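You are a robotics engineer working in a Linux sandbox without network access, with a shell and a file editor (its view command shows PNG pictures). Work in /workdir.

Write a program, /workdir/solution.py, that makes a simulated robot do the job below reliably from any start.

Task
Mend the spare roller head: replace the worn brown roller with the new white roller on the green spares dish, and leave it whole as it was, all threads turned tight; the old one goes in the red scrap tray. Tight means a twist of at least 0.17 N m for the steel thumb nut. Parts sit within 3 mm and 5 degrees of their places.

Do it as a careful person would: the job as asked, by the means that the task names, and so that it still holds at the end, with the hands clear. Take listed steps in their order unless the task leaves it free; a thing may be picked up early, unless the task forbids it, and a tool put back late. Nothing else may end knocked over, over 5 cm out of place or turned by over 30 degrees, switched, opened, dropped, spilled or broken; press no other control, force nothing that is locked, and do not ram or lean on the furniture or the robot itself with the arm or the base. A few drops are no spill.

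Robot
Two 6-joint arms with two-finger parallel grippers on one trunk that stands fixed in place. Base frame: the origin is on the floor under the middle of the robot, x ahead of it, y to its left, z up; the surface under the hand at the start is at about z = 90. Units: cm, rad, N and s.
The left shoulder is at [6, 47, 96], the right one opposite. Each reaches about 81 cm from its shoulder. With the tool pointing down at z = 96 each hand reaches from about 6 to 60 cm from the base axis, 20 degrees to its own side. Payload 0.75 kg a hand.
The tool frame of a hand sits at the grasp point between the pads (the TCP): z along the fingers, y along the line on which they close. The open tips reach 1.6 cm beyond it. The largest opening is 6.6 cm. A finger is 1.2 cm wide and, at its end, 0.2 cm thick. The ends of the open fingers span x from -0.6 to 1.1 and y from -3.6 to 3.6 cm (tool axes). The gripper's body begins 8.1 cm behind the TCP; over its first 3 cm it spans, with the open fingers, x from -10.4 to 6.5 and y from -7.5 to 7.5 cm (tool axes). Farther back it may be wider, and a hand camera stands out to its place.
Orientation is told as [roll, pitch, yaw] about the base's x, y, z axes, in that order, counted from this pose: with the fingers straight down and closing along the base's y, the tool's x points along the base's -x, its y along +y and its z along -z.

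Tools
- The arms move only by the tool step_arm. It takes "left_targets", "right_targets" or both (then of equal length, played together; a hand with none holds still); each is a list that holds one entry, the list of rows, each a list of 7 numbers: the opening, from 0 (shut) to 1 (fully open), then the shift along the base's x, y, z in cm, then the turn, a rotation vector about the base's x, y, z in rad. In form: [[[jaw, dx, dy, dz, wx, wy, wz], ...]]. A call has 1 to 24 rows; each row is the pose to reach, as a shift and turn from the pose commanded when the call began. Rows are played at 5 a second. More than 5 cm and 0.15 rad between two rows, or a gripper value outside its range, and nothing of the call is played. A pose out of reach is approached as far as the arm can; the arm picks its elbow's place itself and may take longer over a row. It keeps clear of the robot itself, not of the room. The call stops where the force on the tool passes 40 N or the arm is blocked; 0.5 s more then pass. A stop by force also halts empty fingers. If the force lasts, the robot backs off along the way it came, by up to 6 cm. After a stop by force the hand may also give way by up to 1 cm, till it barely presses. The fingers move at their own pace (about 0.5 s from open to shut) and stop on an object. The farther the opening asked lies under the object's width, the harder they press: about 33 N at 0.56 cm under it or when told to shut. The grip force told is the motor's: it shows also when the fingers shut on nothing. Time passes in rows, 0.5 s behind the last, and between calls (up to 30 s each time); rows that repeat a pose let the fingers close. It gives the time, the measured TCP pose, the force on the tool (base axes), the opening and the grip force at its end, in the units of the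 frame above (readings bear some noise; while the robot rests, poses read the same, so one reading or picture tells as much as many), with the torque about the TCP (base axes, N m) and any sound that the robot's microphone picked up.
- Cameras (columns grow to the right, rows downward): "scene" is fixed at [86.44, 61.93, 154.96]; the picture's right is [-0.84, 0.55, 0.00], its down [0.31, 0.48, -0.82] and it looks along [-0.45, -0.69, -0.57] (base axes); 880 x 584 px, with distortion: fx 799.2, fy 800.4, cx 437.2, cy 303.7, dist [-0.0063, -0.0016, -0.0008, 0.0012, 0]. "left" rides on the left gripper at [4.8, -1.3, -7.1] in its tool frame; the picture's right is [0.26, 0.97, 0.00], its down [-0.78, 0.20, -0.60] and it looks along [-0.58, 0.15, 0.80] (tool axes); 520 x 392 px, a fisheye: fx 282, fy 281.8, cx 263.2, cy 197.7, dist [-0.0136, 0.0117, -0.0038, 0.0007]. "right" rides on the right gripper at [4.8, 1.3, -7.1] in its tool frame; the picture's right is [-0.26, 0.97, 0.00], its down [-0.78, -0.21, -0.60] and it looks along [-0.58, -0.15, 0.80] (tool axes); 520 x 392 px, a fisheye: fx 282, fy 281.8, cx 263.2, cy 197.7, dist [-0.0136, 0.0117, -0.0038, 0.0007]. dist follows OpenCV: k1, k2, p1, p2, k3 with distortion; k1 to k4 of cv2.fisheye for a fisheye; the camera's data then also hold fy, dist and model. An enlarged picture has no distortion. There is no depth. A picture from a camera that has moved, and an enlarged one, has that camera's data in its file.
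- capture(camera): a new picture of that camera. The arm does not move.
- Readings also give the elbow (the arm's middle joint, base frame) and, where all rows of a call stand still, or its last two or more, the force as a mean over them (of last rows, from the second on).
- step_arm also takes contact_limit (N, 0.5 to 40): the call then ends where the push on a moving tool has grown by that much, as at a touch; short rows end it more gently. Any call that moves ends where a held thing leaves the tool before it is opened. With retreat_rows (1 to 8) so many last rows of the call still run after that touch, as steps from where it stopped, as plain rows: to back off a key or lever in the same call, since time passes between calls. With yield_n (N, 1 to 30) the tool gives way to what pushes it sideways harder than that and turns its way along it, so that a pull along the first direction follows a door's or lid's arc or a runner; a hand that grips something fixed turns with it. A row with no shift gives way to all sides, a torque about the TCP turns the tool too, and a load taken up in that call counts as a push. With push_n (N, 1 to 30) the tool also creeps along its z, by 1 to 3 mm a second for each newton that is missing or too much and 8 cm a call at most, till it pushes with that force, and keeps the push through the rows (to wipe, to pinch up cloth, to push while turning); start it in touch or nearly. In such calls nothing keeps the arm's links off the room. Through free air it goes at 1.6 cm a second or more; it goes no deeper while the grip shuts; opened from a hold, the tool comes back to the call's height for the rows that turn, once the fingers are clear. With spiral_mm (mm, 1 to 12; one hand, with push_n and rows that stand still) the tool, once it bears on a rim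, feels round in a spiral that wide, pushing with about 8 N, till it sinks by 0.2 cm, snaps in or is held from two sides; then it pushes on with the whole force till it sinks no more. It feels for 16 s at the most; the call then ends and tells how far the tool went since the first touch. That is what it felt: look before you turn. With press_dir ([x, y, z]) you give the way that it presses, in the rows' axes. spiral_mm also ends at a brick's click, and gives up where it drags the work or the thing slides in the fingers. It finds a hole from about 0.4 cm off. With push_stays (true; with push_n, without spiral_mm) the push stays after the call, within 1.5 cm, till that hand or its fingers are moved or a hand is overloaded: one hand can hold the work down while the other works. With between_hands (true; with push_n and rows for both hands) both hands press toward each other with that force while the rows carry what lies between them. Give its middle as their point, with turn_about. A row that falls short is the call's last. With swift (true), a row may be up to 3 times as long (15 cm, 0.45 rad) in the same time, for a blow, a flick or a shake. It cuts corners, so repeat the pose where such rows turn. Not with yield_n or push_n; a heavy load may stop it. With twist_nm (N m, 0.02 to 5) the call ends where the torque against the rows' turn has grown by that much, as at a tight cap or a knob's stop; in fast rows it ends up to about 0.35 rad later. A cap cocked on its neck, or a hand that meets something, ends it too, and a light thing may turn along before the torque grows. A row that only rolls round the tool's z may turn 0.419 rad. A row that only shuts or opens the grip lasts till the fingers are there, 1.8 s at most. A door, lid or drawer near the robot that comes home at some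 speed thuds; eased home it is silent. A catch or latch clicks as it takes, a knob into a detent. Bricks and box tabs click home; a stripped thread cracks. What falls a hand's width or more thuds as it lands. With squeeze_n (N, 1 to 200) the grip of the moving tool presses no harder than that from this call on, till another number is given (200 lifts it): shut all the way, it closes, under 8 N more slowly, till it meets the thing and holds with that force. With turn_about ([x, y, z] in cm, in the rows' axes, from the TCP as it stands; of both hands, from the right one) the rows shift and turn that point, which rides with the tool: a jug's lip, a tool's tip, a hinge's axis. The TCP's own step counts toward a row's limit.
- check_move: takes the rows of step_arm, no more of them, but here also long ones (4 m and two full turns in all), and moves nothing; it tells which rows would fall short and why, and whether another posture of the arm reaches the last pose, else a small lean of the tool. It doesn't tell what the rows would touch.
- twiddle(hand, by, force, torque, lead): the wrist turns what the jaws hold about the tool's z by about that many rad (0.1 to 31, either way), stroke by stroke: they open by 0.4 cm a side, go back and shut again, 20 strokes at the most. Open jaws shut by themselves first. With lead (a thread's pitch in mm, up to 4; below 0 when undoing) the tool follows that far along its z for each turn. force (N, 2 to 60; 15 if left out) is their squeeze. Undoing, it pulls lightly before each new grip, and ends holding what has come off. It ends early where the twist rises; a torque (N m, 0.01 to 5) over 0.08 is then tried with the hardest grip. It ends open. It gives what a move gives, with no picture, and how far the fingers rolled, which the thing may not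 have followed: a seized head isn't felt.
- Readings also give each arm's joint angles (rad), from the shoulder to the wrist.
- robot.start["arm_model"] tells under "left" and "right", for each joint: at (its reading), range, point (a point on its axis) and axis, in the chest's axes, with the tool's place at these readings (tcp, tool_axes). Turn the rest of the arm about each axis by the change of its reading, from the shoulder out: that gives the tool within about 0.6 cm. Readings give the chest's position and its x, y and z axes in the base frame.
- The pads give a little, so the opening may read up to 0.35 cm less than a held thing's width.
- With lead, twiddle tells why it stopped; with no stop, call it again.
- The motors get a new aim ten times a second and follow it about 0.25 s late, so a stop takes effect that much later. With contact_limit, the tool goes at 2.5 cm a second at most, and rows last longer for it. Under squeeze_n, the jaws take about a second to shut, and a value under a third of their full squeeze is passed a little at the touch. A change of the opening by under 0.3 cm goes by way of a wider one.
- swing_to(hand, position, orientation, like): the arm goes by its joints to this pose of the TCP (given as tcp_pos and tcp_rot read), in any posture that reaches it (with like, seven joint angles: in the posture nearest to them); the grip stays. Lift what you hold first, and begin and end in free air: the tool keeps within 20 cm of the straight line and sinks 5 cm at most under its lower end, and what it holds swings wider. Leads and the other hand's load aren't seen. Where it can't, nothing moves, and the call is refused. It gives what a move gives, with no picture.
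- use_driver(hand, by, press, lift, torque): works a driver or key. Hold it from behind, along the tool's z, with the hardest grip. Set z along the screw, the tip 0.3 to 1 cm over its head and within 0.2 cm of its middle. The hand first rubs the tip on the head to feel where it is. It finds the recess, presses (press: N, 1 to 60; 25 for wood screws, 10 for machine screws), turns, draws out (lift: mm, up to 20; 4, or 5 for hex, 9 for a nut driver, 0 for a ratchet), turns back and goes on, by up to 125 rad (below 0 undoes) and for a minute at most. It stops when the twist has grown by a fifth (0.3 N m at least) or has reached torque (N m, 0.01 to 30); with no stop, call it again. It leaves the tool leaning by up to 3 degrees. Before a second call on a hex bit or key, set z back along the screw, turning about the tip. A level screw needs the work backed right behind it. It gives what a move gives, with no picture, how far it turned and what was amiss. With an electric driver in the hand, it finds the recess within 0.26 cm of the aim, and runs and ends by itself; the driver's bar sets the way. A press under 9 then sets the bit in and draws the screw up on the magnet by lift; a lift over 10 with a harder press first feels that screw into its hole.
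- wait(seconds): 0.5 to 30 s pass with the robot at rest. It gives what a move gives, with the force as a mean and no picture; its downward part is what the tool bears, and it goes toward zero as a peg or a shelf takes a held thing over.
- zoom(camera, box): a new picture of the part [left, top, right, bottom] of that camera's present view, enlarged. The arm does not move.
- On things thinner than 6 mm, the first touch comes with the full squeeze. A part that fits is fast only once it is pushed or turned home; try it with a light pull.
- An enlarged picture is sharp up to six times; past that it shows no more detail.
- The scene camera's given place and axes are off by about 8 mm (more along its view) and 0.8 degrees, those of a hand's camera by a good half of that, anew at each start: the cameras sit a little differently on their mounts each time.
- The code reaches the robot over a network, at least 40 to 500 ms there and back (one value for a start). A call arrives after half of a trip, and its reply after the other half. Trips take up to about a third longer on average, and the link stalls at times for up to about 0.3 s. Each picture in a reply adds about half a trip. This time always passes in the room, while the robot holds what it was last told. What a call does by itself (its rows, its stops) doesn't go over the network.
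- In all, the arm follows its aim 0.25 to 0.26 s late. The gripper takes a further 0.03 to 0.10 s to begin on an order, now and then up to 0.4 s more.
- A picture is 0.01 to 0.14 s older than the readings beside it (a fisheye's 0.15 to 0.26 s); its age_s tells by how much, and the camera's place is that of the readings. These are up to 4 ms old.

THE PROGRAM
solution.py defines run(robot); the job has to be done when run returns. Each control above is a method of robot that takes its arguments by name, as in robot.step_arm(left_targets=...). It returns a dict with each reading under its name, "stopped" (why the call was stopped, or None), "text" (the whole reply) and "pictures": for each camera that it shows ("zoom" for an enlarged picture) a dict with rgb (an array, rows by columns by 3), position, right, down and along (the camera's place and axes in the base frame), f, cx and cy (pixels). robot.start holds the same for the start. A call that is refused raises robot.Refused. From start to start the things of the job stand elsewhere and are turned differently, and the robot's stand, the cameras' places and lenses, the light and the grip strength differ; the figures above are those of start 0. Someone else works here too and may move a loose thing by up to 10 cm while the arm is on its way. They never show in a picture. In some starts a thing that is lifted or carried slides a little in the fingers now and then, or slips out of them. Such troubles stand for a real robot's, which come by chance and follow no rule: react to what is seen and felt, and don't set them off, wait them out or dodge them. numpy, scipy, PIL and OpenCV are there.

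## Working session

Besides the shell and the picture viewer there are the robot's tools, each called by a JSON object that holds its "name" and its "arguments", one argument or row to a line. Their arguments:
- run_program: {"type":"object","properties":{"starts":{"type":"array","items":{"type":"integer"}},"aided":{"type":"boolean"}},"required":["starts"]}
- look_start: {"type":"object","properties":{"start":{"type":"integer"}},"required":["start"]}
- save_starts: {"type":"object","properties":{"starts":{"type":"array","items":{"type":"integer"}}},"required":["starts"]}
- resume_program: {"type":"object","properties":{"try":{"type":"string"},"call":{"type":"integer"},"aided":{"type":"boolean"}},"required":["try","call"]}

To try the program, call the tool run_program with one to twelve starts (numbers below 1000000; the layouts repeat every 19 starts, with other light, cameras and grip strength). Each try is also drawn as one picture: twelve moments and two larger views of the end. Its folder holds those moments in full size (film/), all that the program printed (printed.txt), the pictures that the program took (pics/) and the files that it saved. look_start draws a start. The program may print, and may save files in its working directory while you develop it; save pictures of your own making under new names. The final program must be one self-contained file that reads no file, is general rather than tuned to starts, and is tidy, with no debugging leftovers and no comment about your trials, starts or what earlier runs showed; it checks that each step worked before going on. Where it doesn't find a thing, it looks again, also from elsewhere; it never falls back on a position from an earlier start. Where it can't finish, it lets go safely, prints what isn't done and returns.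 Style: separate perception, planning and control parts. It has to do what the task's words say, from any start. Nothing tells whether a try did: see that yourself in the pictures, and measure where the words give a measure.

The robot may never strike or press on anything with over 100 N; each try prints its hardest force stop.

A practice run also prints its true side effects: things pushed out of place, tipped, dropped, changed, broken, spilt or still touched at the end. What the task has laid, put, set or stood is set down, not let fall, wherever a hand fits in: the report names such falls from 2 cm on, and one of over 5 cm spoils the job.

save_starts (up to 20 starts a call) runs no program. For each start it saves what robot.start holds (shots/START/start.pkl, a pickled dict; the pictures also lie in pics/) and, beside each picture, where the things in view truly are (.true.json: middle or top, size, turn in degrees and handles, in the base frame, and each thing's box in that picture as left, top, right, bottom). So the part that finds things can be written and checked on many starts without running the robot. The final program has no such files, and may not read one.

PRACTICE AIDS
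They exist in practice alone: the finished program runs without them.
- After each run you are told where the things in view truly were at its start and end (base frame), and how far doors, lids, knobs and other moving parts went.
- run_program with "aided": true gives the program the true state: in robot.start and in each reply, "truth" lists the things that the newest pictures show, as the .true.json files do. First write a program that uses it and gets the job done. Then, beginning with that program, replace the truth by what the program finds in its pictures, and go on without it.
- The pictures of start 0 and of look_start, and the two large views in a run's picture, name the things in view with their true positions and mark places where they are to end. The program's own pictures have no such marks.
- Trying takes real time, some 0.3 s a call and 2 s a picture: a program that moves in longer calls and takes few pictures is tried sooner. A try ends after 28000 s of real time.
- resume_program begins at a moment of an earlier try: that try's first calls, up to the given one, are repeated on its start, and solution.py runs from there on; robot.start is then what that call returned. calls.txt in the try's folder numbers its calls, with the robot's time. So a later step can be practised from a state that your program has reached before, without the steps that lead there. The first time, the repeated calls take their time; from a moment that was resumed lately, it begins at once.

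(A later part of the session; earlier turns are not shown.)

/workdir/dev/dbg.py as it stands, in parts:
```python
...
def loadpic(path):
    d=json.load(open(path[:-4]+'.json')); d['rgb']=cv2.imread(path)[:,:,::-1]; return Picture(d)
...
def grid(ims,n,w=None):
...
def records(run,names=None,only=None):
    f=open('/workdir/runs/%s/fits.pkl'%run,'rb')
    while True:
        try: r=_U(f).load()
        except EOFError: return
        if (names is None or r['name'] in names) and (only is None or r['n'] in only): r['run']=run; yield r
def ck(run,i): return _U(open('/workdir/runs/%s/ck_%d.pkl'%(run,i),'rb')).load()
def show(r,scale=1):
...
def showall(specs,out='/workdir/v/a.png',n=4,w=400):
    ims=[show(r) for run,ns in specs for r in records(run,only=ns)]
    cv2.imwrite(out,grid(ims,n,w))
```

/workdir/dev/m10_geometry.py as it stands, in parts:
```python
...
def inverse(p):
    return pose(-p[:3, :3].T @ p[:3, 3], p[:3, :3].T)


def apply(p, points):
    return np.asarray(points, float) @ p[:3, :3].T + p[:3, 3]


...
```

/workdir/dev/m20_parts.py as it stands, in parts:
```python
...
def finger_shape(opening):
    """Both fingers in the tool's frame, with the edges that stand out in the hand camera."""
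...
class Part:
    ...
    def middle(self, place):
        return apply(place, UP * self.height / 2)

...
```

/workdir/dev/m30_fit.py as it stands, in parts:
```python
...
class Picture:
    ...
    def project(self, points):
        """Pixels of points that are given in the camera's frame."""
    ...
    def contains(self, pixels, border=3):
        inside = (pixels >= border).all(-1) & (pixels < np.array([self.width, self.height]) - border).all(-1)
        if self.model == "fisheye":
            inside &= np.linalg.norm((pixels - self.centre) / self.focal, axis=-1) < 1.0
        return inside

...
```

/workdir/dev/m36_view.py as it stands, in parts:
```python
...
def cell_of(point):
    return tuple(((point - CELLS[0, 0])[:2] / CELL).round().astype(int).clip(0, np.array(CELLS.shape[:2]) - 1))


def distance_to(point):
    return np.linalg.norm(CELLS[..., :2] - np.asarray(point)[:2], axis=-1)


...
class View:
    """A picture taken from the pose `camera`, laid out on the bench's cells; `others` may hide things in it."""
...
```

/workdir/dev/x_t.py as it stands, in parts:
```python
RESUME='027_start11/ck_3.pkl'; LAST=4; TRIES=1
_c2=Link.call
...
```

View /workdir/v/a.png

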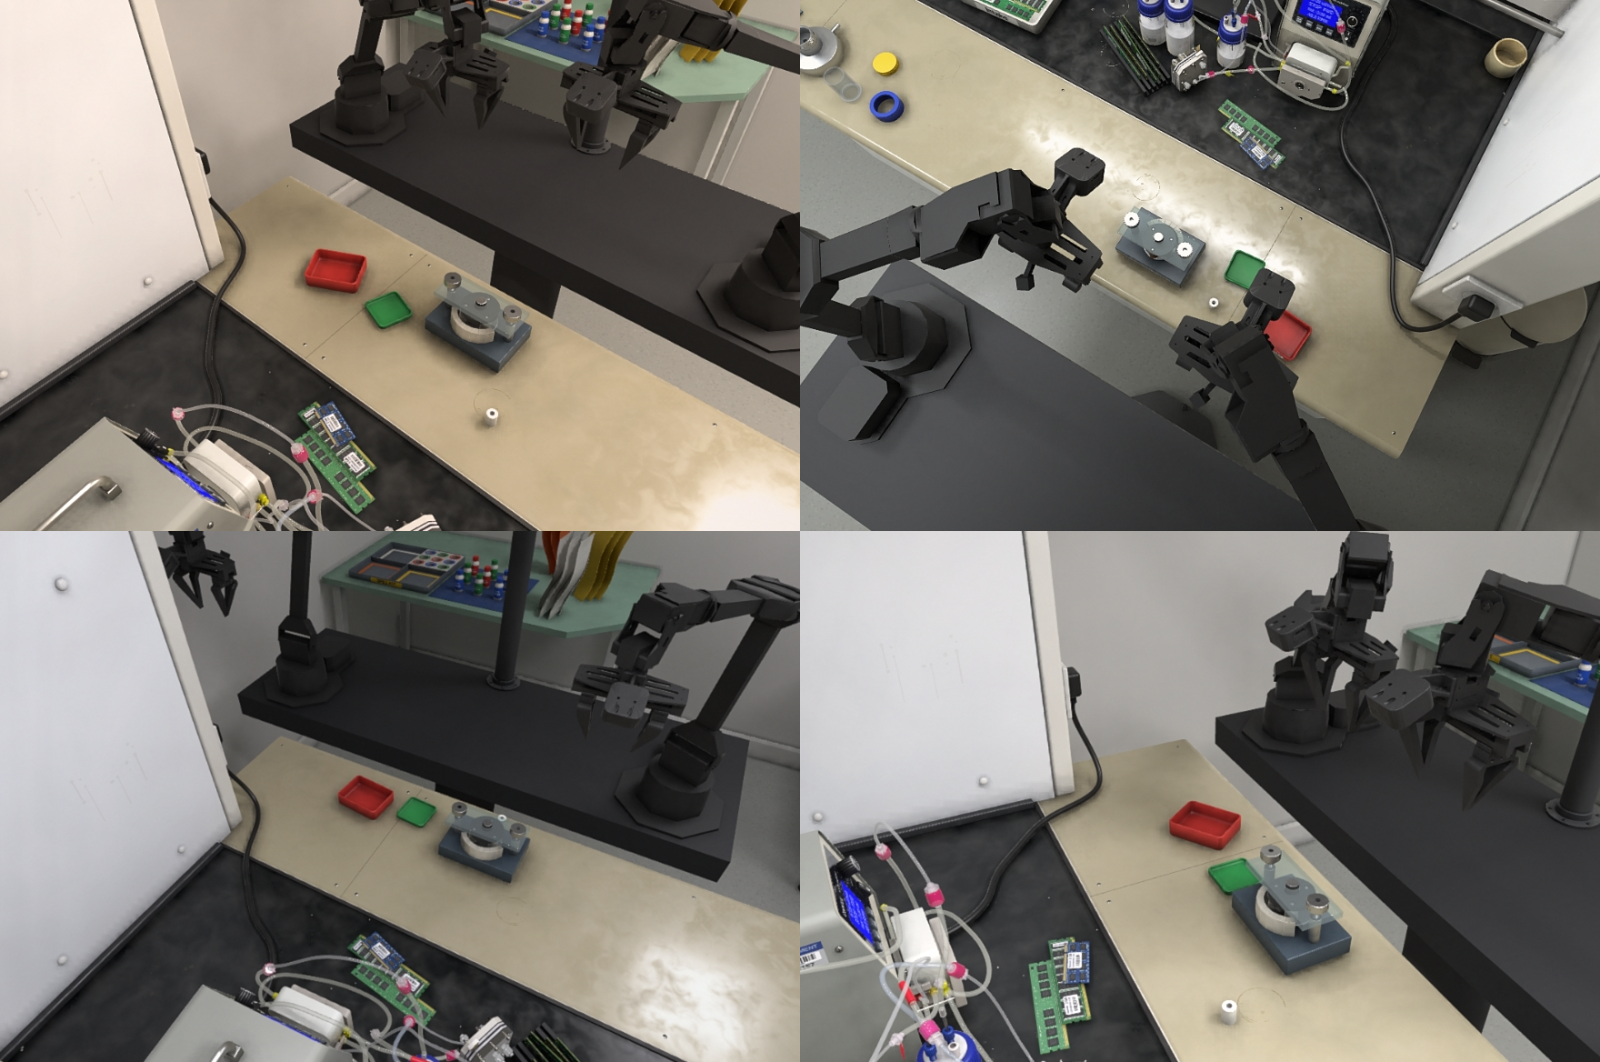

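```bash
cd /workdir && grep -H -B3 "SETBACK" runs/02[56]_*/log.txt | grep -v "      s " | grep -v truth | cut -c1-210 | head -90
```

```text
runs/025_start0/log.txt-   grasp new roller left cost 0.35 roll 0.17 lean 0.12 crowd 0.00
runs/025_start0/log.txt-   part new roller sup 0.44 173 tilt 0.00 [38.812  0.633 89.626] [ 0.143  0.064 -0.212 -0.007 -0.004 -0.027]
runs/025_start0/log.txt:SETBACK the new roller is not where it was | call 170 t 321 real 576
--
runs/025_start0/log.txt-   load rotor plate sup 0.76 375 [-0.011  0.029  0.062  0.009 -0.006  0.004] 1.43
runs/025_start0/log.txt-   release cost 0.65 roll -0.01 tilt 0.00
runs/025_start0/log.txt:SETBACK the roller head is not where it was | call 212 t 386 real 680
runs/025_start0/log.txt-   find_head [ 58.  58. 155. 191. 191. 191. 198. 251. 252. 253.]
runs/025_start0/log.txt:SETBACK the roller head is not where it was | call 216 t 395 real 701
runs/025_start0/log.txt-   find_head [ 46. 146. 156. 193. 194. 198. 242. 243. 247.]
runs/025_start0/log.txt:SETBACK the roller head is not where it was | call 220 t 405 real 717
--
runs/025_start0/log.txt-STEP end | call 220 t 405 real 717
runs/025_start0/log.txt-   find_head [ 56. 199. 200. 201. 201. 204. 251. 252. 252. 252. 253.]
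runs/025_start0/log.txt:SETBACK the roller head is not where it was | call 224 t 415 real 735
runs/025_start0/log.txt-   find_head [152. 153. 162. 198. 200. 255. 255. 255.]
runs/025_start0/log.txt:SETBACK the roller head is not where it was | call 228 t 424 real 750
runs/025_start0/log.txt-   find_head [208. 209. 254. 256.]
runs/025_start0/log.txt:SETBACK the roller head is not where it was | call 232 t 435 real 770
--
runs/025_start10/log.txt-   lifted [-0.16   0.216  0.301] of 1.00 [-0.8  2.1 -2.9] 1.44
runs/025_start10/log.txt-   lifted [-0.202  0.195  0.396] of 1.00 [ 0.8 -2.4 -2.7] 1.44
runs/025_start10/log.txt:SETBACK the new roller does not lift | call 207 t 349 real 590
--
runs/025_start10/log.txt-   grasp rotor plate left cost 0.42 roll -0.08 lean 0.00 crowd 0.00
runs/025_start10/log.txt-   part rotor plate sup 0.08 520 tilt 0.00 [31.359 26.357 90.012] [-0.28   1.159  0.048 -0.002  0.001 -0.074]
runs/025_start10/log.txt:SETBACK the rotor plate is not where it was | call 240 t 393 real 660
--
runs/025_start10/log.txt-   load rotor plate sup 0.80 391 [ 0.     0.003  0.097  0.008 -0.003  0.003] 1.46
runs/025_start10/log.txt-   release cost 0.56 roll -0.05 tilt 0.00
runs/025_start10/log.txt:SETBACK the roller head is not where it was | call 253 t 429 real 709
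runs/025_start10/log.txt-   find_head [183. 185. 185. 186. 188. 237. 241. 241. 242. 242.]
runs/025_start10/log.txt:SETBACK the roller head is not where it was | call 257 t 438 real 724
--
runs/025_start10/log.txt-STEP end | call 257 t 438 real 724
runs/025_start10/log.txt-   find_head [184. 186. 186. 188. 224. 238. 238. 238.]
runs/025_start10/log.txt:SETBACK the roller head is not where it was | call 261 t 445 real 736
runs/025_start10/log.txt-   find_head [192. 193. 193. 194. 194. 244. 244. 244. 244. 245.]
runs/025_start10/log.txt:SETBACK the roller head is not where it was | call 265 t 451 real 749
runs/025_start10/log.txt-   find_head [191. 191. 192. 192. 193. 245. 246. 246. 247. 247.]
runs/025_start10/log.txt:SETBACK the roller head is not where it was | call 269 t 458 real 761
--
runs/025_start12/log.txt-   release cost 0.02 roll 0.05 tilt 0.00
runs/025_start12/log.txt-   load thumb nut sup 0.03 156 [-0.28   0.011 -0.058 -0.    -0.009 -0.   ] 1.2
runs/025_start12/log.txt:SETBACK the thumb nut does not sit well in the fingers | call 71 t 166 real 323
runs/025_start12/log.txt-   spot cost 0.07 [48.4 33.2 90. ]
runs/025_start12/log.txt-   STOP 72 stopped in row 1 (left hand): the held thing left the tool; the commanded pose is now the measured one
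runs/025_start12/log.txt:SETBACK the left arm was stopped in row 1 (left hand): the held thing left the tool; the commanded pose is now the measured one | call 72 t 168 real 325
--
runs/025_start12/log.txt-   head sup 0.73 984 [-0.044  0.018 -0.057] [-0.015  0.224  0.245] False
runs/025_start12/log.txt-   head sup 0.71 1037 [0.017 0.062 0.026] [ 0.268 -0.293  0.079] False
runs/025_start12/log.txt:SETBACK no brown roller is to be seen in the head | call 169 t 360 real 619
--
runs/025_start12/log.txt-   head sup 0.72 983 [-0.041 -0.017 -0.027] [0.008 0.185 0.165] False
runs/025_start12/log.txt-   head sup 0.70 1037 [0.023 0.018 0.032] [ 0.066 -0.098  0.071] False
runs/025_start12/log.txt:SETBACK no brown roller is to be seen in the head | call 178 t 372 real 634
--
runs/025_start12/log.txt-   head sup 0.72 981 [-0.018  0.045 -0.027] [-0.031  0.232  0.17 ] False
runs/025_start12/log.txt-   head sup 0.71 1035 [0.02  0.008 0.041] [ 0.002 -0.062  0.133] False
runs/025_start12/log.txt:SETBACK no brown roller is to be seen in the head | call 187 t 384 real 659
--
runs/025_start5/log.txt-   grasp thumb nut left cost 0.16 roll -0.22 lean 0.00 crowd 0.00
runs/025_start5/log.txt-   part thumb nut sup 0.01 160 tilt 0.00 [55.987 30.403 90.067] [-0.069 -1.048  0.015  0.     0.     0.   ]
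runs/025_start5/log.txt:SETBACK the thumb nut is not where it was | call 279 t 510 real 819
--
runs/025_start7/log.txt-   load rotor plate sup 0.73 340 [ 0.082  0.044  0.078 -0.002 -0.001  0.001] 1.43
runs/025_start7/log.txt-   release cost 0.39 roll 0.10 tilt 0.00
runs/025_start7/log.txt:SETBACK the roller head is not where it was | call 237 t 422 real 690
--
runs/025_start7/log.txt-   find_head []
runs/025_start7/log.txt-   find_head []
runs/025_start7/log.txt:SETBACK the roller head is nowhere to be seen | call 257 t 470 real 776
runs/025_start7/log.txt-   find_head [ 71.  71.  72. 114. 114. 134. 134. 134. 134. 135.]
runs/025_start7/log.txt:SETBACK the roller head is not where it was | call 261 t 486 real 801
--
runs/025_start7/log.txt-   SOUND 276 ['heard: thud']
runs/025_start7/log.txt-   STOP 276 stopped in row 15 (left hand): the held thing left the tool; the commanded pose is now the measured one
runs/025_start7/log.txt:SETBACK the left arm was stopped in row 15 (left hand): the held thing left the tool; the commanded pose is now the measured one | call 276 t 528 real 877
--
runs/026_start0/log.txt-   spot cost 1.56 [44.8 39.2 90. ]
runs/026_start0/log.txt-   STOP 132 stopped in row 13 (left hand): the held thing left the tool; the commanded pose is now the measured one
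runs/026_start0/log.txt:SETBACK the left arm was stopped in row 13 (left hand): the held thing left the tool; the commanded pose is now the measured one | call 132 t 270 real 413
--
runs/026_start0/log.txt-   load cover sup 0.50 746 [ 0.053 -0.062 -0.091 -0.035  0.046 -0.009] 5.09 #43
runs/026_start0/log.txt-   gap 0.34
runs/026_start0/log.txt:SETBACK the cover does not go all the way down | call 247 t 459 real 705
--
runs/026_start10/log.txt:SETBACK the fingers missed a thumb nut | call 396 t 732 real 1115
runs/026_start10/log.txt-   head sup 0.43 986 [-0.107  3.223  0.01 ] [3.655 0.482 8.97 ] True #63
runs/026_start10/log.txt-   seat thumb nut sup 0.22 190 [ 0.074  0.109  0.036 -0.001  0.001  0.   ] #64
```

```bash
cd /workdir/dev && cat > t5.py <<'E'
exec(open('dbg.py').read())
ims=[]
for run in ('027_start10','027_start11','027_start14','027_start18','027_start2','027_start8','026_start0','026_start3'):
    i=max(int(f.split('_')[-1][:-4]) for f in glob.glob('/workdir/runs/%s/ck_*.pkl'%run))
    j=ck(run,i); b=j.scene.bare
    im=np.dstack([b*255]*3).astype(np.uint8)
    h=cell_of(j.scene.head[:3,3]); cv2.circle(im,(int(h[1]),int(h[0])),3,(0,0,255),-1)
    im=cv2.resize(im[::-1,::-1],None,fx=2,fy=2,interpolation=cv2.INTER_NEAREST); cv2.putText(im,'%s ck%d'%(run,i),(3,14),0,.5,(0,255,255)); ims.append(im)
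cv2.imwrite('/workdir/v/a.png',grid(ims,2))
E
python3 t5.py
```

```text
(no output)
```

View /workdir/v/a.png

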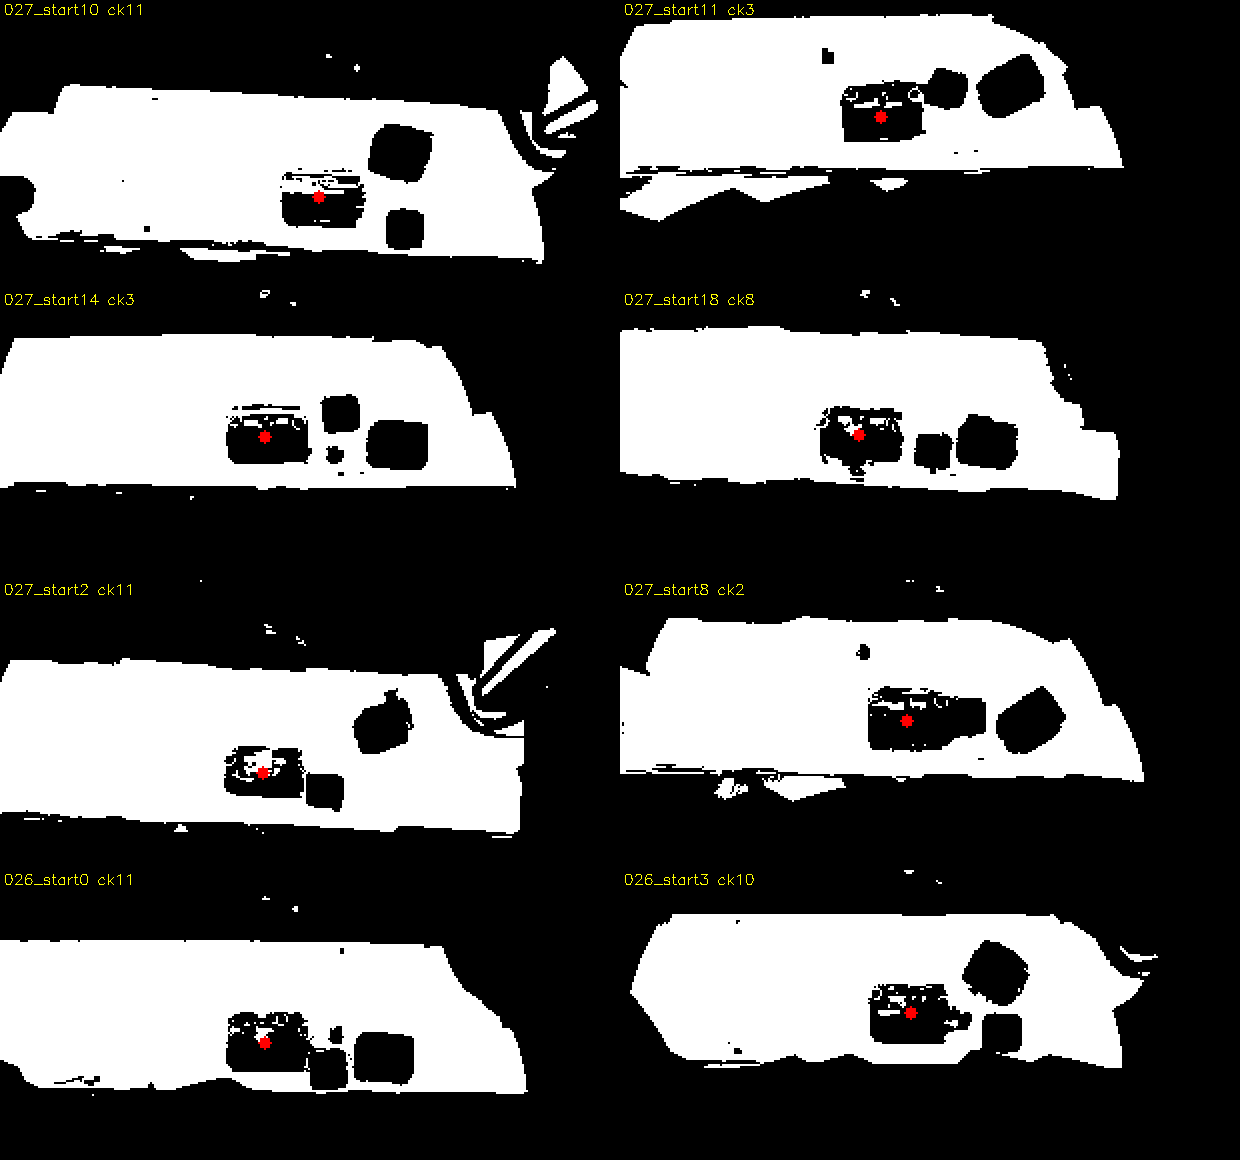

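```bash
cd /workdir/dev && grep -v "      s " ../runs/027_start14/log.txt | sed -n '/STEP 3/,$p' | cut -c1-190 | head -42; echo ....; grep -v "      s " ../runs/027_start18/log.txt | sed -n '/STEP 8/,$p' | cut -c1-190 | head -30; python3 - <<'E'
exec(open('dbg.py').read())
showall([('027_start14',[17,18,19,20]),('027_start18',[49,50,51,52,53,54,55,56])],n=4,w=450)
E
```

```text
STEP 3 take the cover off | call 121 t 257 real 412
   grasp cover left cost 0.12 roll -0.83 lean 0.00 crowd 0.00 strain 0.12
   head sup 0.44 1041 [0.112 0.022 0.041] [-0.033 -0.377 -0.305] True #15
   gripped cover 5.28 32.8
   lifted [-0.065 -0.063  1.382] of 2.70 [-2.3  2.2 -2.5] 5.28
   lifted [-0.18   0.038  2.372] of 2.70 [-1.2  1.7 -3.4] 5.28
   load cover sup 0.67 792 [ 0.008 -0.019 -0.016 -0.006 -0.003  0.003] 5.28 #16
   spot cost 1.56 [48.8 39.6 90. ]
   DROPPED cover [ 46.437  30.313 101.053] 0.03
   truth#131 roller(39.1,1.8,91.1)/-67/0 roller(44.0,16.8,94.7)/-90/0 plate(42.9,15.0,96.8)/-90/0 cover(44.8,27.8,92.2)/-44/15 nut(45.5,29.1,91.0)/-5/15 nut(51.9,23.6,90.8)/-19/0 brown(40.8,
SETBACK the left arm was dropped by harness | call 131 t 273 real 428
      fit same 0.43 986
      fit resting 0.42 987 tilt 0.01
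      fit leaning 0.71 1020 tilt 0.25 z 90.01
   part cover sup 0.71 1020 tilt 0.25 [44.444 27.366 92.15 ] [-0.089  0.025  0.794 -0.125 -0.214  0.021] [100. 107. 102.] #18
      fit same 0.77 1044
   part cover sup 0.77 1044 tilt 0.25 [44.499 27.383 92.213] [ 0.057  0.016  0.064 -0.002 -0.005 -0.004] [118. 128. 121.] #19
   grasp cover left cost 0.46 roll -0.27 lean 0.25 crowd 0.00 strain 0.29
      fit same 0.11 803
      fit resting 0.10 931 tilt 0.00
      fit leaning 0.42 930 tilt 0.52 z 90.77
   part cover sup 0.42 930 tilt 0.52 [45.597 27.819 92.512] [ 1.133  0.671  0.343  0.505 -0.11   0.184] [ 99. 107. 100.] #20
   truth#139 roller(39.1,1.8,91.1)/-67/0 roller(44.0,16.8,94.7)/-90/0 plate(42.9,15.0,96.8)/-90/0 cover(45.3,28.9,92.0)/-37/37 nut(45.9,29.8,90.8)/-12/0 nut(51.9,23.6,90.8)/-19/0 brown(40.8,
SETBACK the cover is not where it was | call 139 t 304 real 483
      fit same 0.51 721
      fit resting 0.50 723 tilt 0.01
      fit leaning 0.52 682 tilt 0.12 z 89.11
   part cover sup 0.51 721 tilt 0.01 [46.775  3.631 90.402] [-0.381  0.057 -0.051 -0.008 -0.002 -0.035] [ 43. 112.  62.] #22
      fit same 0.51 573
      fit resting 0.50 572 tilt 0.02
      fit leaning 0.60 553 tilt 0.03 z 90.77
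   part cover sup 0.60 553 tilt 0.03 [50.643  1.002 91.406] [-0.192  1.276  1.12   0.031 -0.041 -3.119] [ 42. 108.  59.] #23
      fit same 0.43 943
      fit resting 0.35 956 tilt 0.02
      fit leaning 0.66 750 tilt 0.74 z 87.53
   part cover sup 0.43 943 tilt 0.01 [71.971 38.325 90.512] [ 1.017 -0.737  0.12  -0.004  0.009  3.091] [20. 26. 17.] #24
      fit same 0.35 1044
      fit resting 0.33 1044 tilt 0.01
      fit leaning 0.37 1044 tilt 0.05 z 90.10
   part cover sup 0.35 1044 tilt 0.02 [50.561  0.431 91.027] [-0.085 -0.565 -0.38  -0.016 -0.011 -0.009] [114. 110.  90.] #25
      fit same 0.45 774
      fit resting 0.46 771 tilt 0.01
....
STEP 8 put the cover on | call 235 t 530 real 701
   grasp cover left cost 0.76 roll 0.08 lean 0.00 crowd 0.60 strain 0.01
      fit same 0.69 887
      fit resting 0.69 887 tilt 0.01
   part cover sup 0.69 887 tilt 0.01 [51.663 43.873 90.287] [ 0.169  0.121  0.086 -0.007  0.003  0.004] [136. 139. 131.] #47
   gripped cover 5.27 32.6
   lifted [-0.007  0.031  1.069] of 1.00 [ 0.2 -1.6 -2.5] 5.27
   load cover sup 0.77 751 [ 0.002 -0.051 -0.054  0.003  0.004  0.   ] 5.27 #48
   release cost 0.16 roll -0.99 tilt 0.00
   DROPPED cover [ 42.875  19.782 101.407] 0.0
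   truth#243 roller(40.9,20.0,94.7)/56/0 roller(44.1,18.2,94.7)/-90/0 roller(44.1,21.8,94.7)/-90/0 plate(43.1,20.0,96.8)/-90/0 cover(49.8,25.5,92.0)/-82/37 nut(43.4,34.6,90.8)/-23/0 nut(53.5
SETBACK the left arm was dropped by harness | call 243 t 552 real 720
   head sup 0.66 847 [ 0.09   0.028 -0.004] [ 0.124  0.004 -0.105] False #49
   seat cover sup 0.14 827 [-0.024 -0.02  -0.097  0.     0.    -0.001] [ 89.  92. 100.] #50
      fit same 0.46 1044
      fit resting 0.44 1044 tilt 0.02
      fit leaning 0.51 1044 tilt 0.10 z 87.88
   part cover sup 0.46 1044 tilt 0.03 [34.135  9.159 89.03 ] [ 0.039 -0.884 -0.807 -0.004  0.023 -0.014] [150. 144. 125.] #53
      fit same 0.65 355
      fit resting 0.60 340 tilt 0.02
   part cover sup 0.65 355 tilt 0.02 [42.916  5.72  91.368] [ 0.492  0.438  0.563  0.01   0.022 -0.039] [ 48.  123.   70.5] #54
      fit same 0.40 658
      fit resting 0.40 656 tilt 0.01
      fit leaning 0.63 632 tilt 0.73 z 85.50
   part cover sup 0.40 658 tilt 0.01 [38.081  5.965 90.747] [ 0.143  0.193 -0.068  0.003 -0.005  0.002] [121.5 130.   99.5] #55
      fit same 0.39 1044
      fit resting 0.37 1044 tilt 0.00
      fit leaning 0.50 1044 tilt 0.73 z 85.60
   part cover sup 0.39 1044 tilt 0.03 [65.372 15.224 90.517] [-0.144 -0.138 -0.176 -0.067  0.01   3.14 ] [51. 52. 57.] #56
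      fit same 0.29 816
```

View /workdir/v/a.png

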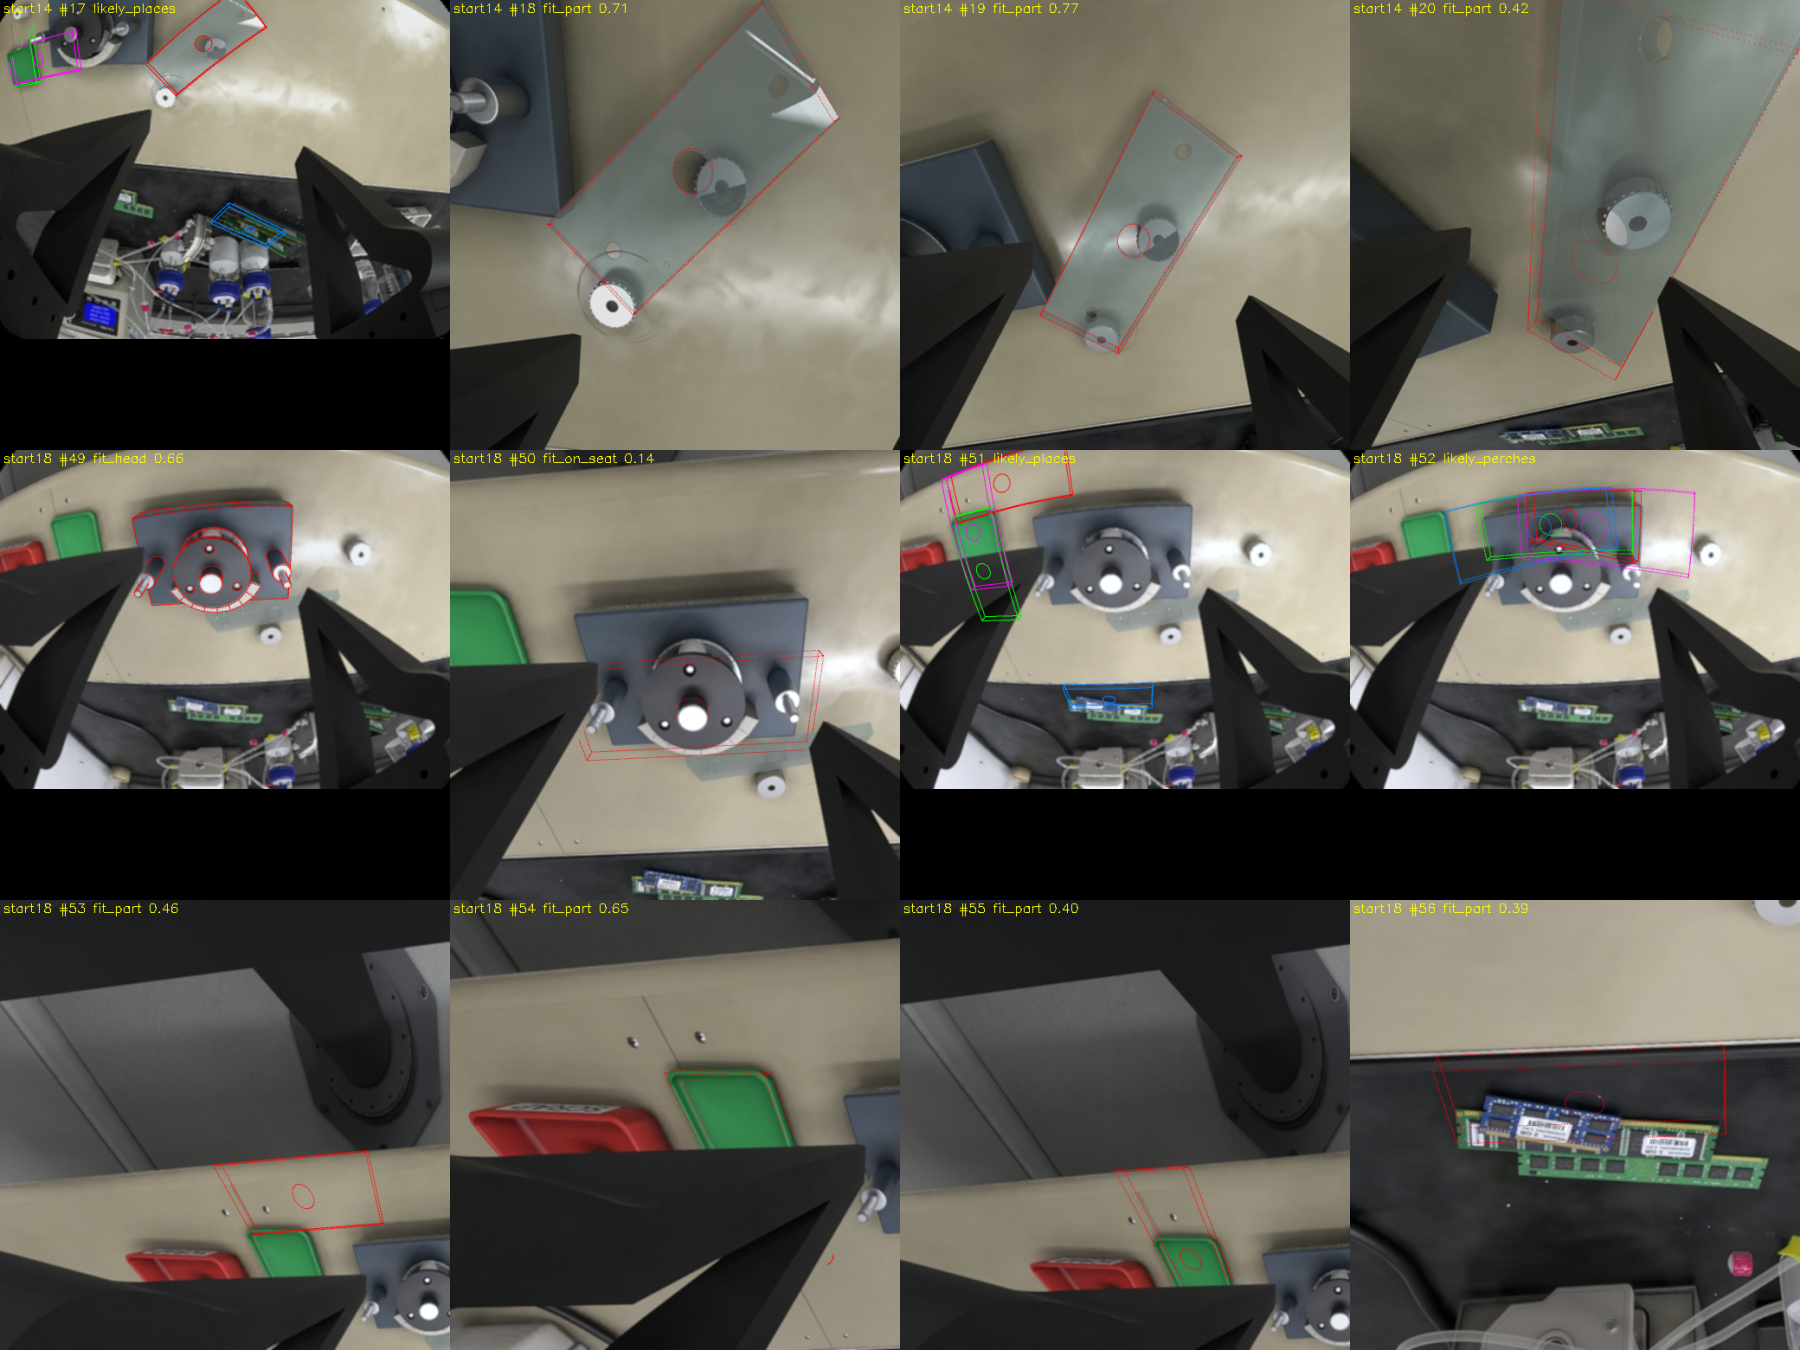

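```bash
cd /workdir/dev && cat > t6.py <<'E'
exec(open('dbg.py').read())
ims=[]
for run,lo in (('027_start14',21),('027_start18',57)):
    rs=[r for r in records(run,['likely_places','fit_part']) if r['n']>=lo and isinstance(r['args'][1],Cover)]
    for r in rs:
        tr=[t for t in r['truth'][1] if 'cover' in t['name']]
        if not tr: continue
        c=np.array(tr[0]['centre'])
        if r['name']=='likely_places':
            v=r['args'][0]; px=v.picture.project(apply(inverse(v.camera),c))
            if v.picture.contains(px,20):
                print(run,r['n'],px.round(),[round(float(np.linalg.norm(r['args'][1].middle(p)-c)),1) for p in r['res']]); ims.append(show(r))
        elif np.linalg.norm(r['args'][1].middle(r['args'][2])-c)<5:
            print('   fit',r['n'],'%.2f'%r['res'].support); ims.append(show(r))
print(len(ims)); cv2.imwrite('/workdir/v/a.png',grid(ims[:16],4,450))
E
python3 t6.py
```

```text
027_start14 21 [275.  76.] [0.5, 25.1, 29.4, 28.1]
027_start14 26 [296.  34.] [24.5, 29.0, 32.9, 31.5]
027_start14 31 [178. 125.] [1.0, 17.7, 16.3, 14.5]
027_start14 34 [383. 145.] [38.8, 26.5, 17.8, 39.0]
027_start14 62 [294.  35.] [28.9, 32.9, 25.5, 31.6]
027_start14 69 [173. 116.] [1.2, 17.8, 16.3, 14.4]
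027_start14 73 [383. 137.] [22.4, 17.7, 15.9, 38.8]
027_start14 96 [406. 120.] [17.2, 19.3, 20.9, 25.8]
027_start14 108 [328. 227.] [29.3, 28.6, 10.6, 14.9]
027_start14 116 [388. 160.] [38.5, 19.6, 26.2, 40.0]
027_start14 121 [381. 141.] [26.5, 20.2, 24.2, 38.9]
027_start14 131 [299.  37.] [1.1, 28.6, 24.4, 30.5]
027_start14 140 [178. 128.] [1.0, 16.4, 13.9, 14.5]
027_start18 62 [233. 210.] [26.0, 25.6]
027_start18 70 [312. 135.] [24.8, 26.3, 19.3, 18.7]
027_start18 75 [308. 173.] [30.7, 33.0, 22.3, 26.3]
027_start18 81 [424. 106.] [25.7, 21.1, 22.0]
027_start18 85 [202.  68.] [7.0, 31.0]
027_start18 87 [483. 201.] [17.4, 19.5, 24.7, 54.4]
027_start18 92 [110. 139.] [16.4, 6.2, 11.2]
027_start18 104 [443. 157.] [24.4, 15.2, 16.5, 20.1]
027_start18 109 [427. 118.] [19.0, 21.2, 25.6, 21.9]
027_start18 114 [483. 201.] [17.5, 16.6, 22.5, 53.0]
027_start18 119 [306. 179.] [16.5, 28.8, 17.9, 21.2]
027_start18 126 [209.  62.] [7.4, 30.6]
027_start18 129 [106. 146.] [16.9, 15.8, 6.1, 11.3]
027_start18 135 [418. 194.] [17.5, 16.5, 33.1, 41.3]
027_start18 140 [482. 193.] [17.5, 18.9, 24.7, 11.8]
027_start18 145 [428. 111.] [19.0, 21.2, 25.8, 22.7]
027_start18 150 [309. 173.] [31.1, 32.9, 22.2, 21.2]
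027_start18 157 [206.  67.] [7.2, 31.1]
027_start18 161 [101. 150.] [16.9, 6.2, 15.8, 11.3]
027_start18 166 [417. 195.] [17.3, 33.1, 15.5, 41.0]
33
```

View /workdir/v/a.png

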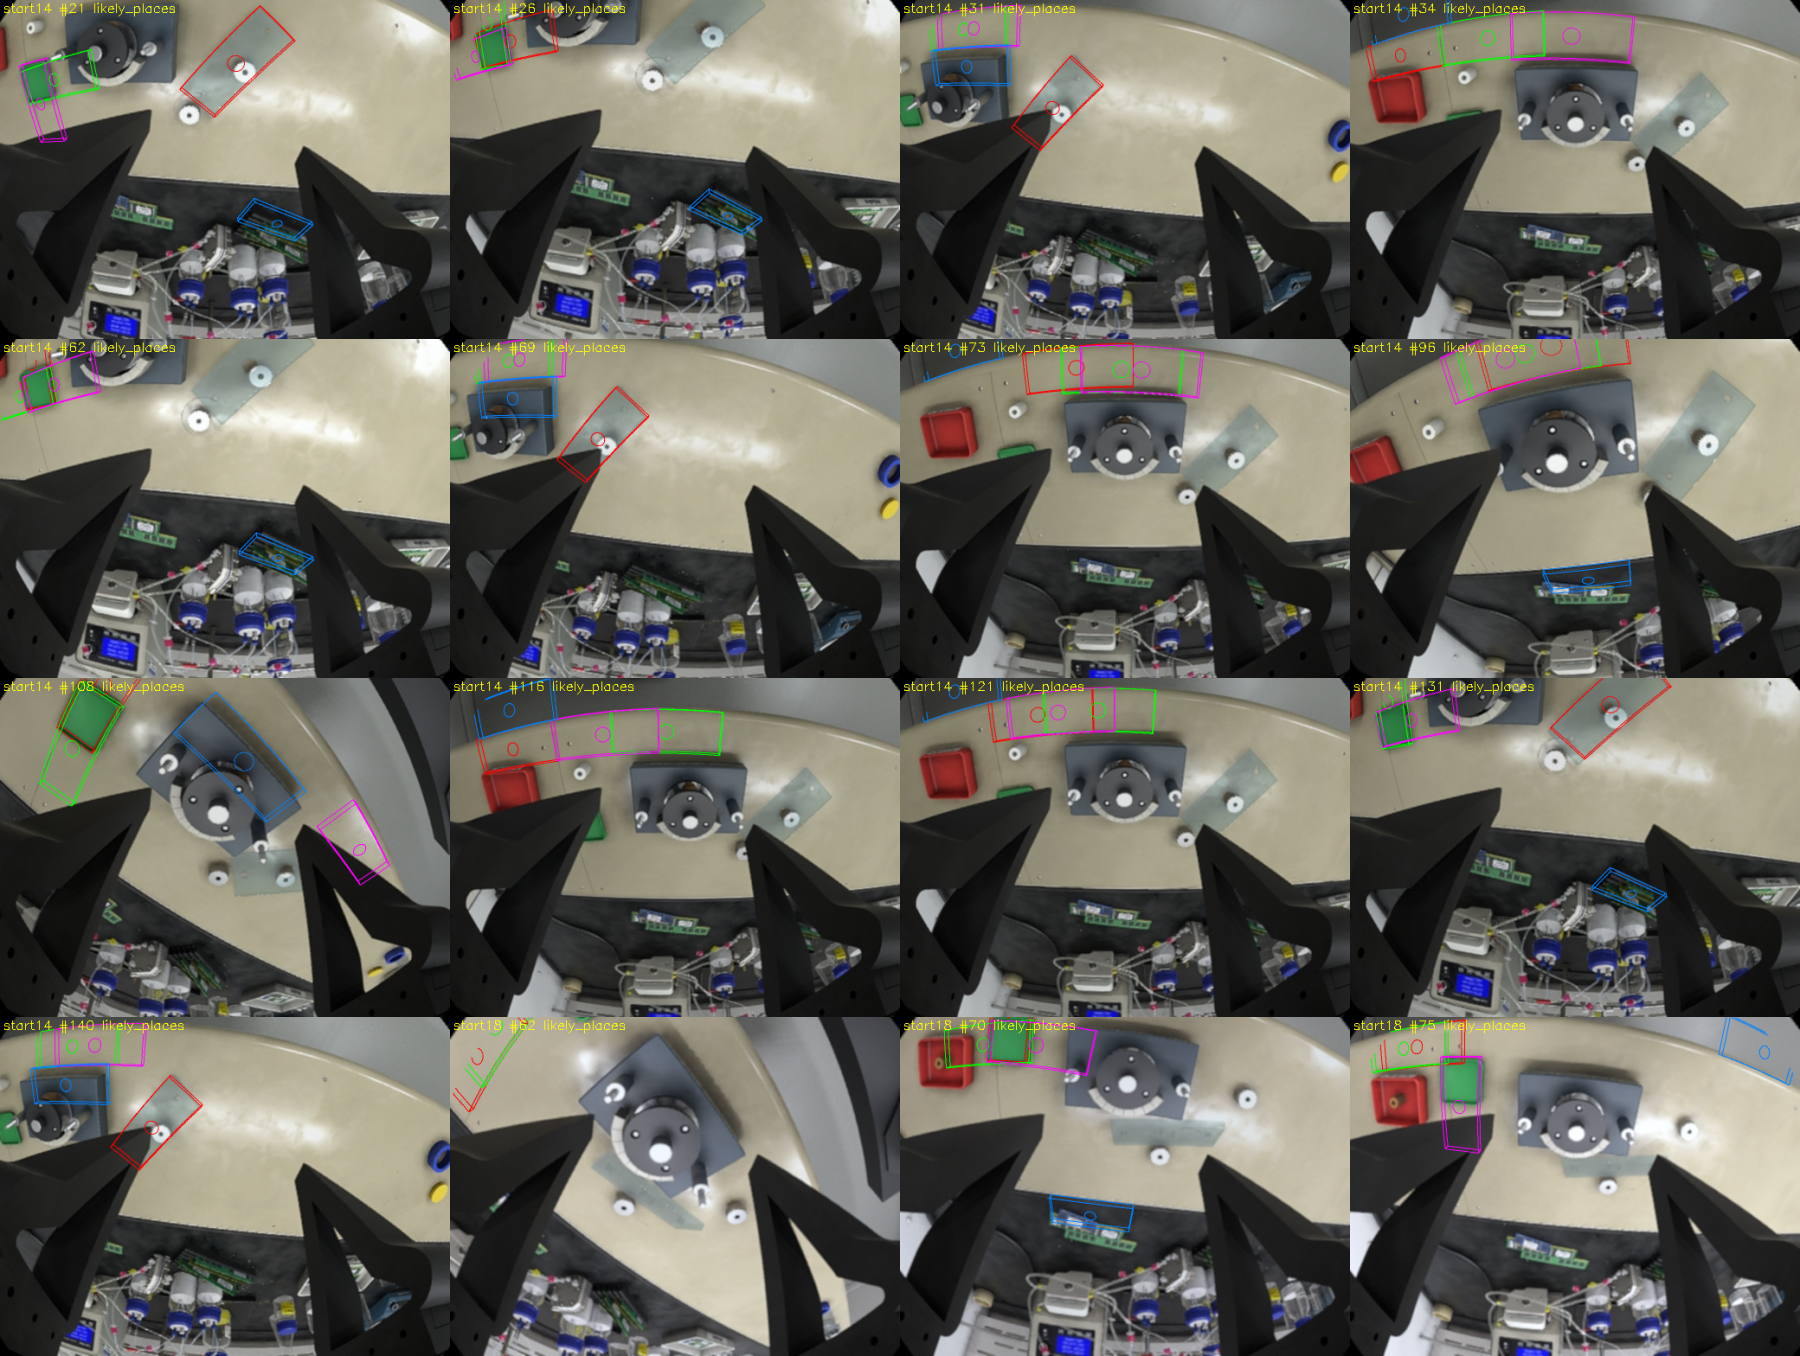

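```bash
cd /workdir/dev && cat > t7.py <<'E'
exec(open('dbg.py').read())
import re
ims=[]
for run in ('025_start0','025_start10','025_start12','025_start5','025_start7','026_start18','026_start3','027_start10','027_start2','027_start14'):
    fs=sorted(glob.glob('/workdir/runs/%s/pics/*_left.png'%run))
    best=None
    try: j=ck(run,5); c=j.scene.cover.place[:3,3]
    except Exception as e: c=np.array([45.3,28.9,91]); 
    for f in fs:
        p=loadpic(f); px=p.project(apply(inverse(p.place),c))
        if p.contains(px,60) and p.place[2,3]>104:
            v=View(p,p.place,[(finger_shape(5.0),inverse(p.place)@p.place@j.arms[0].mount,0.3)])
            t=np.log(v.colours.astype(np.float32)+8); ref=np.median(t[v.bare],0) if v.bare.any() else 0
            ch=t-ref; m=(distance_to(c)<2.5)&v.seen
            if m.sum()>40:
                d=np.median(ch[m],0)
                if best is None or d[1]-d[0]>best[0]: best=(d[1]-d[0],d,f,v,ch)
    if best:
        _,d,f,v,ch=best; print(run,f[-14:],d,'g-r %.3f b-r %.3f'%(d[1]-d[0],d[2]-d[0]),np.median(v.colours[v.bare],0))
        g=np.clip((ch[...,1]-ch[...,0])*1500+60,0,255).astype(np.uint8)*v.seen
        im=np.hstack([v.colours[...,::-1]*v.seen[...,None],np.dstack([g]*3)])[::-1,::-1]
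        ims.append(cv2.resize(im,None,fx=1.4,fy=1.4))
cv2.imwrite('/workdir/v/a.png',grid(ims,2))
E
python3 t7.py
```

```text
025_start0 s/153_left.png [-0.156 -0.057  0.034] g-r 0.099 b-r 0.191 [234. 208. 164.]
025_start10 s/156_left.png [-0.188 -0.127 -0.041] g-r 0.061 b-r 0.147 [202. 193. 168.]
025_start12 s/168_left.png [-0.107 -0.059  0.021] g-r 0.048 b-r 0.128 [193.5 200.  181. ]
025_start5 s/163_left.png [-0.151 -0.055  0.033] g-r 0.096 b-r 0.183 [235. 216. 173.]
025_start7 s/172_left.png [-0.188 -0.093  0.006] g-r 0.094 b-r 0.194 [214. 194. 155.]
026_start18 s/224_left.png [-0.115 -0.023  0.07 ] g-r 0.092 b-r 0.185 [223. 216. 192.]
026_start3 s/184_left.png [-0.16  -0.078  0.01 ] g-r 0.081 b-r 0.170 [236. 224. 188.]
027_start10 s/160_left.png [-0.183 -0.097 -0.011] g-r 0.086 b-r 0.172 [207. 198. 172.]
027_start2 s/176_left.png [-0.042  0.     0.079] g-r 0.042 b-r 0.121 [213. 205. 186.]
027_start14 s/269_left.png [-0.193 -0.083  0.026] g-r 0.110 b-r 0.219 [174. 168. 144.]
```

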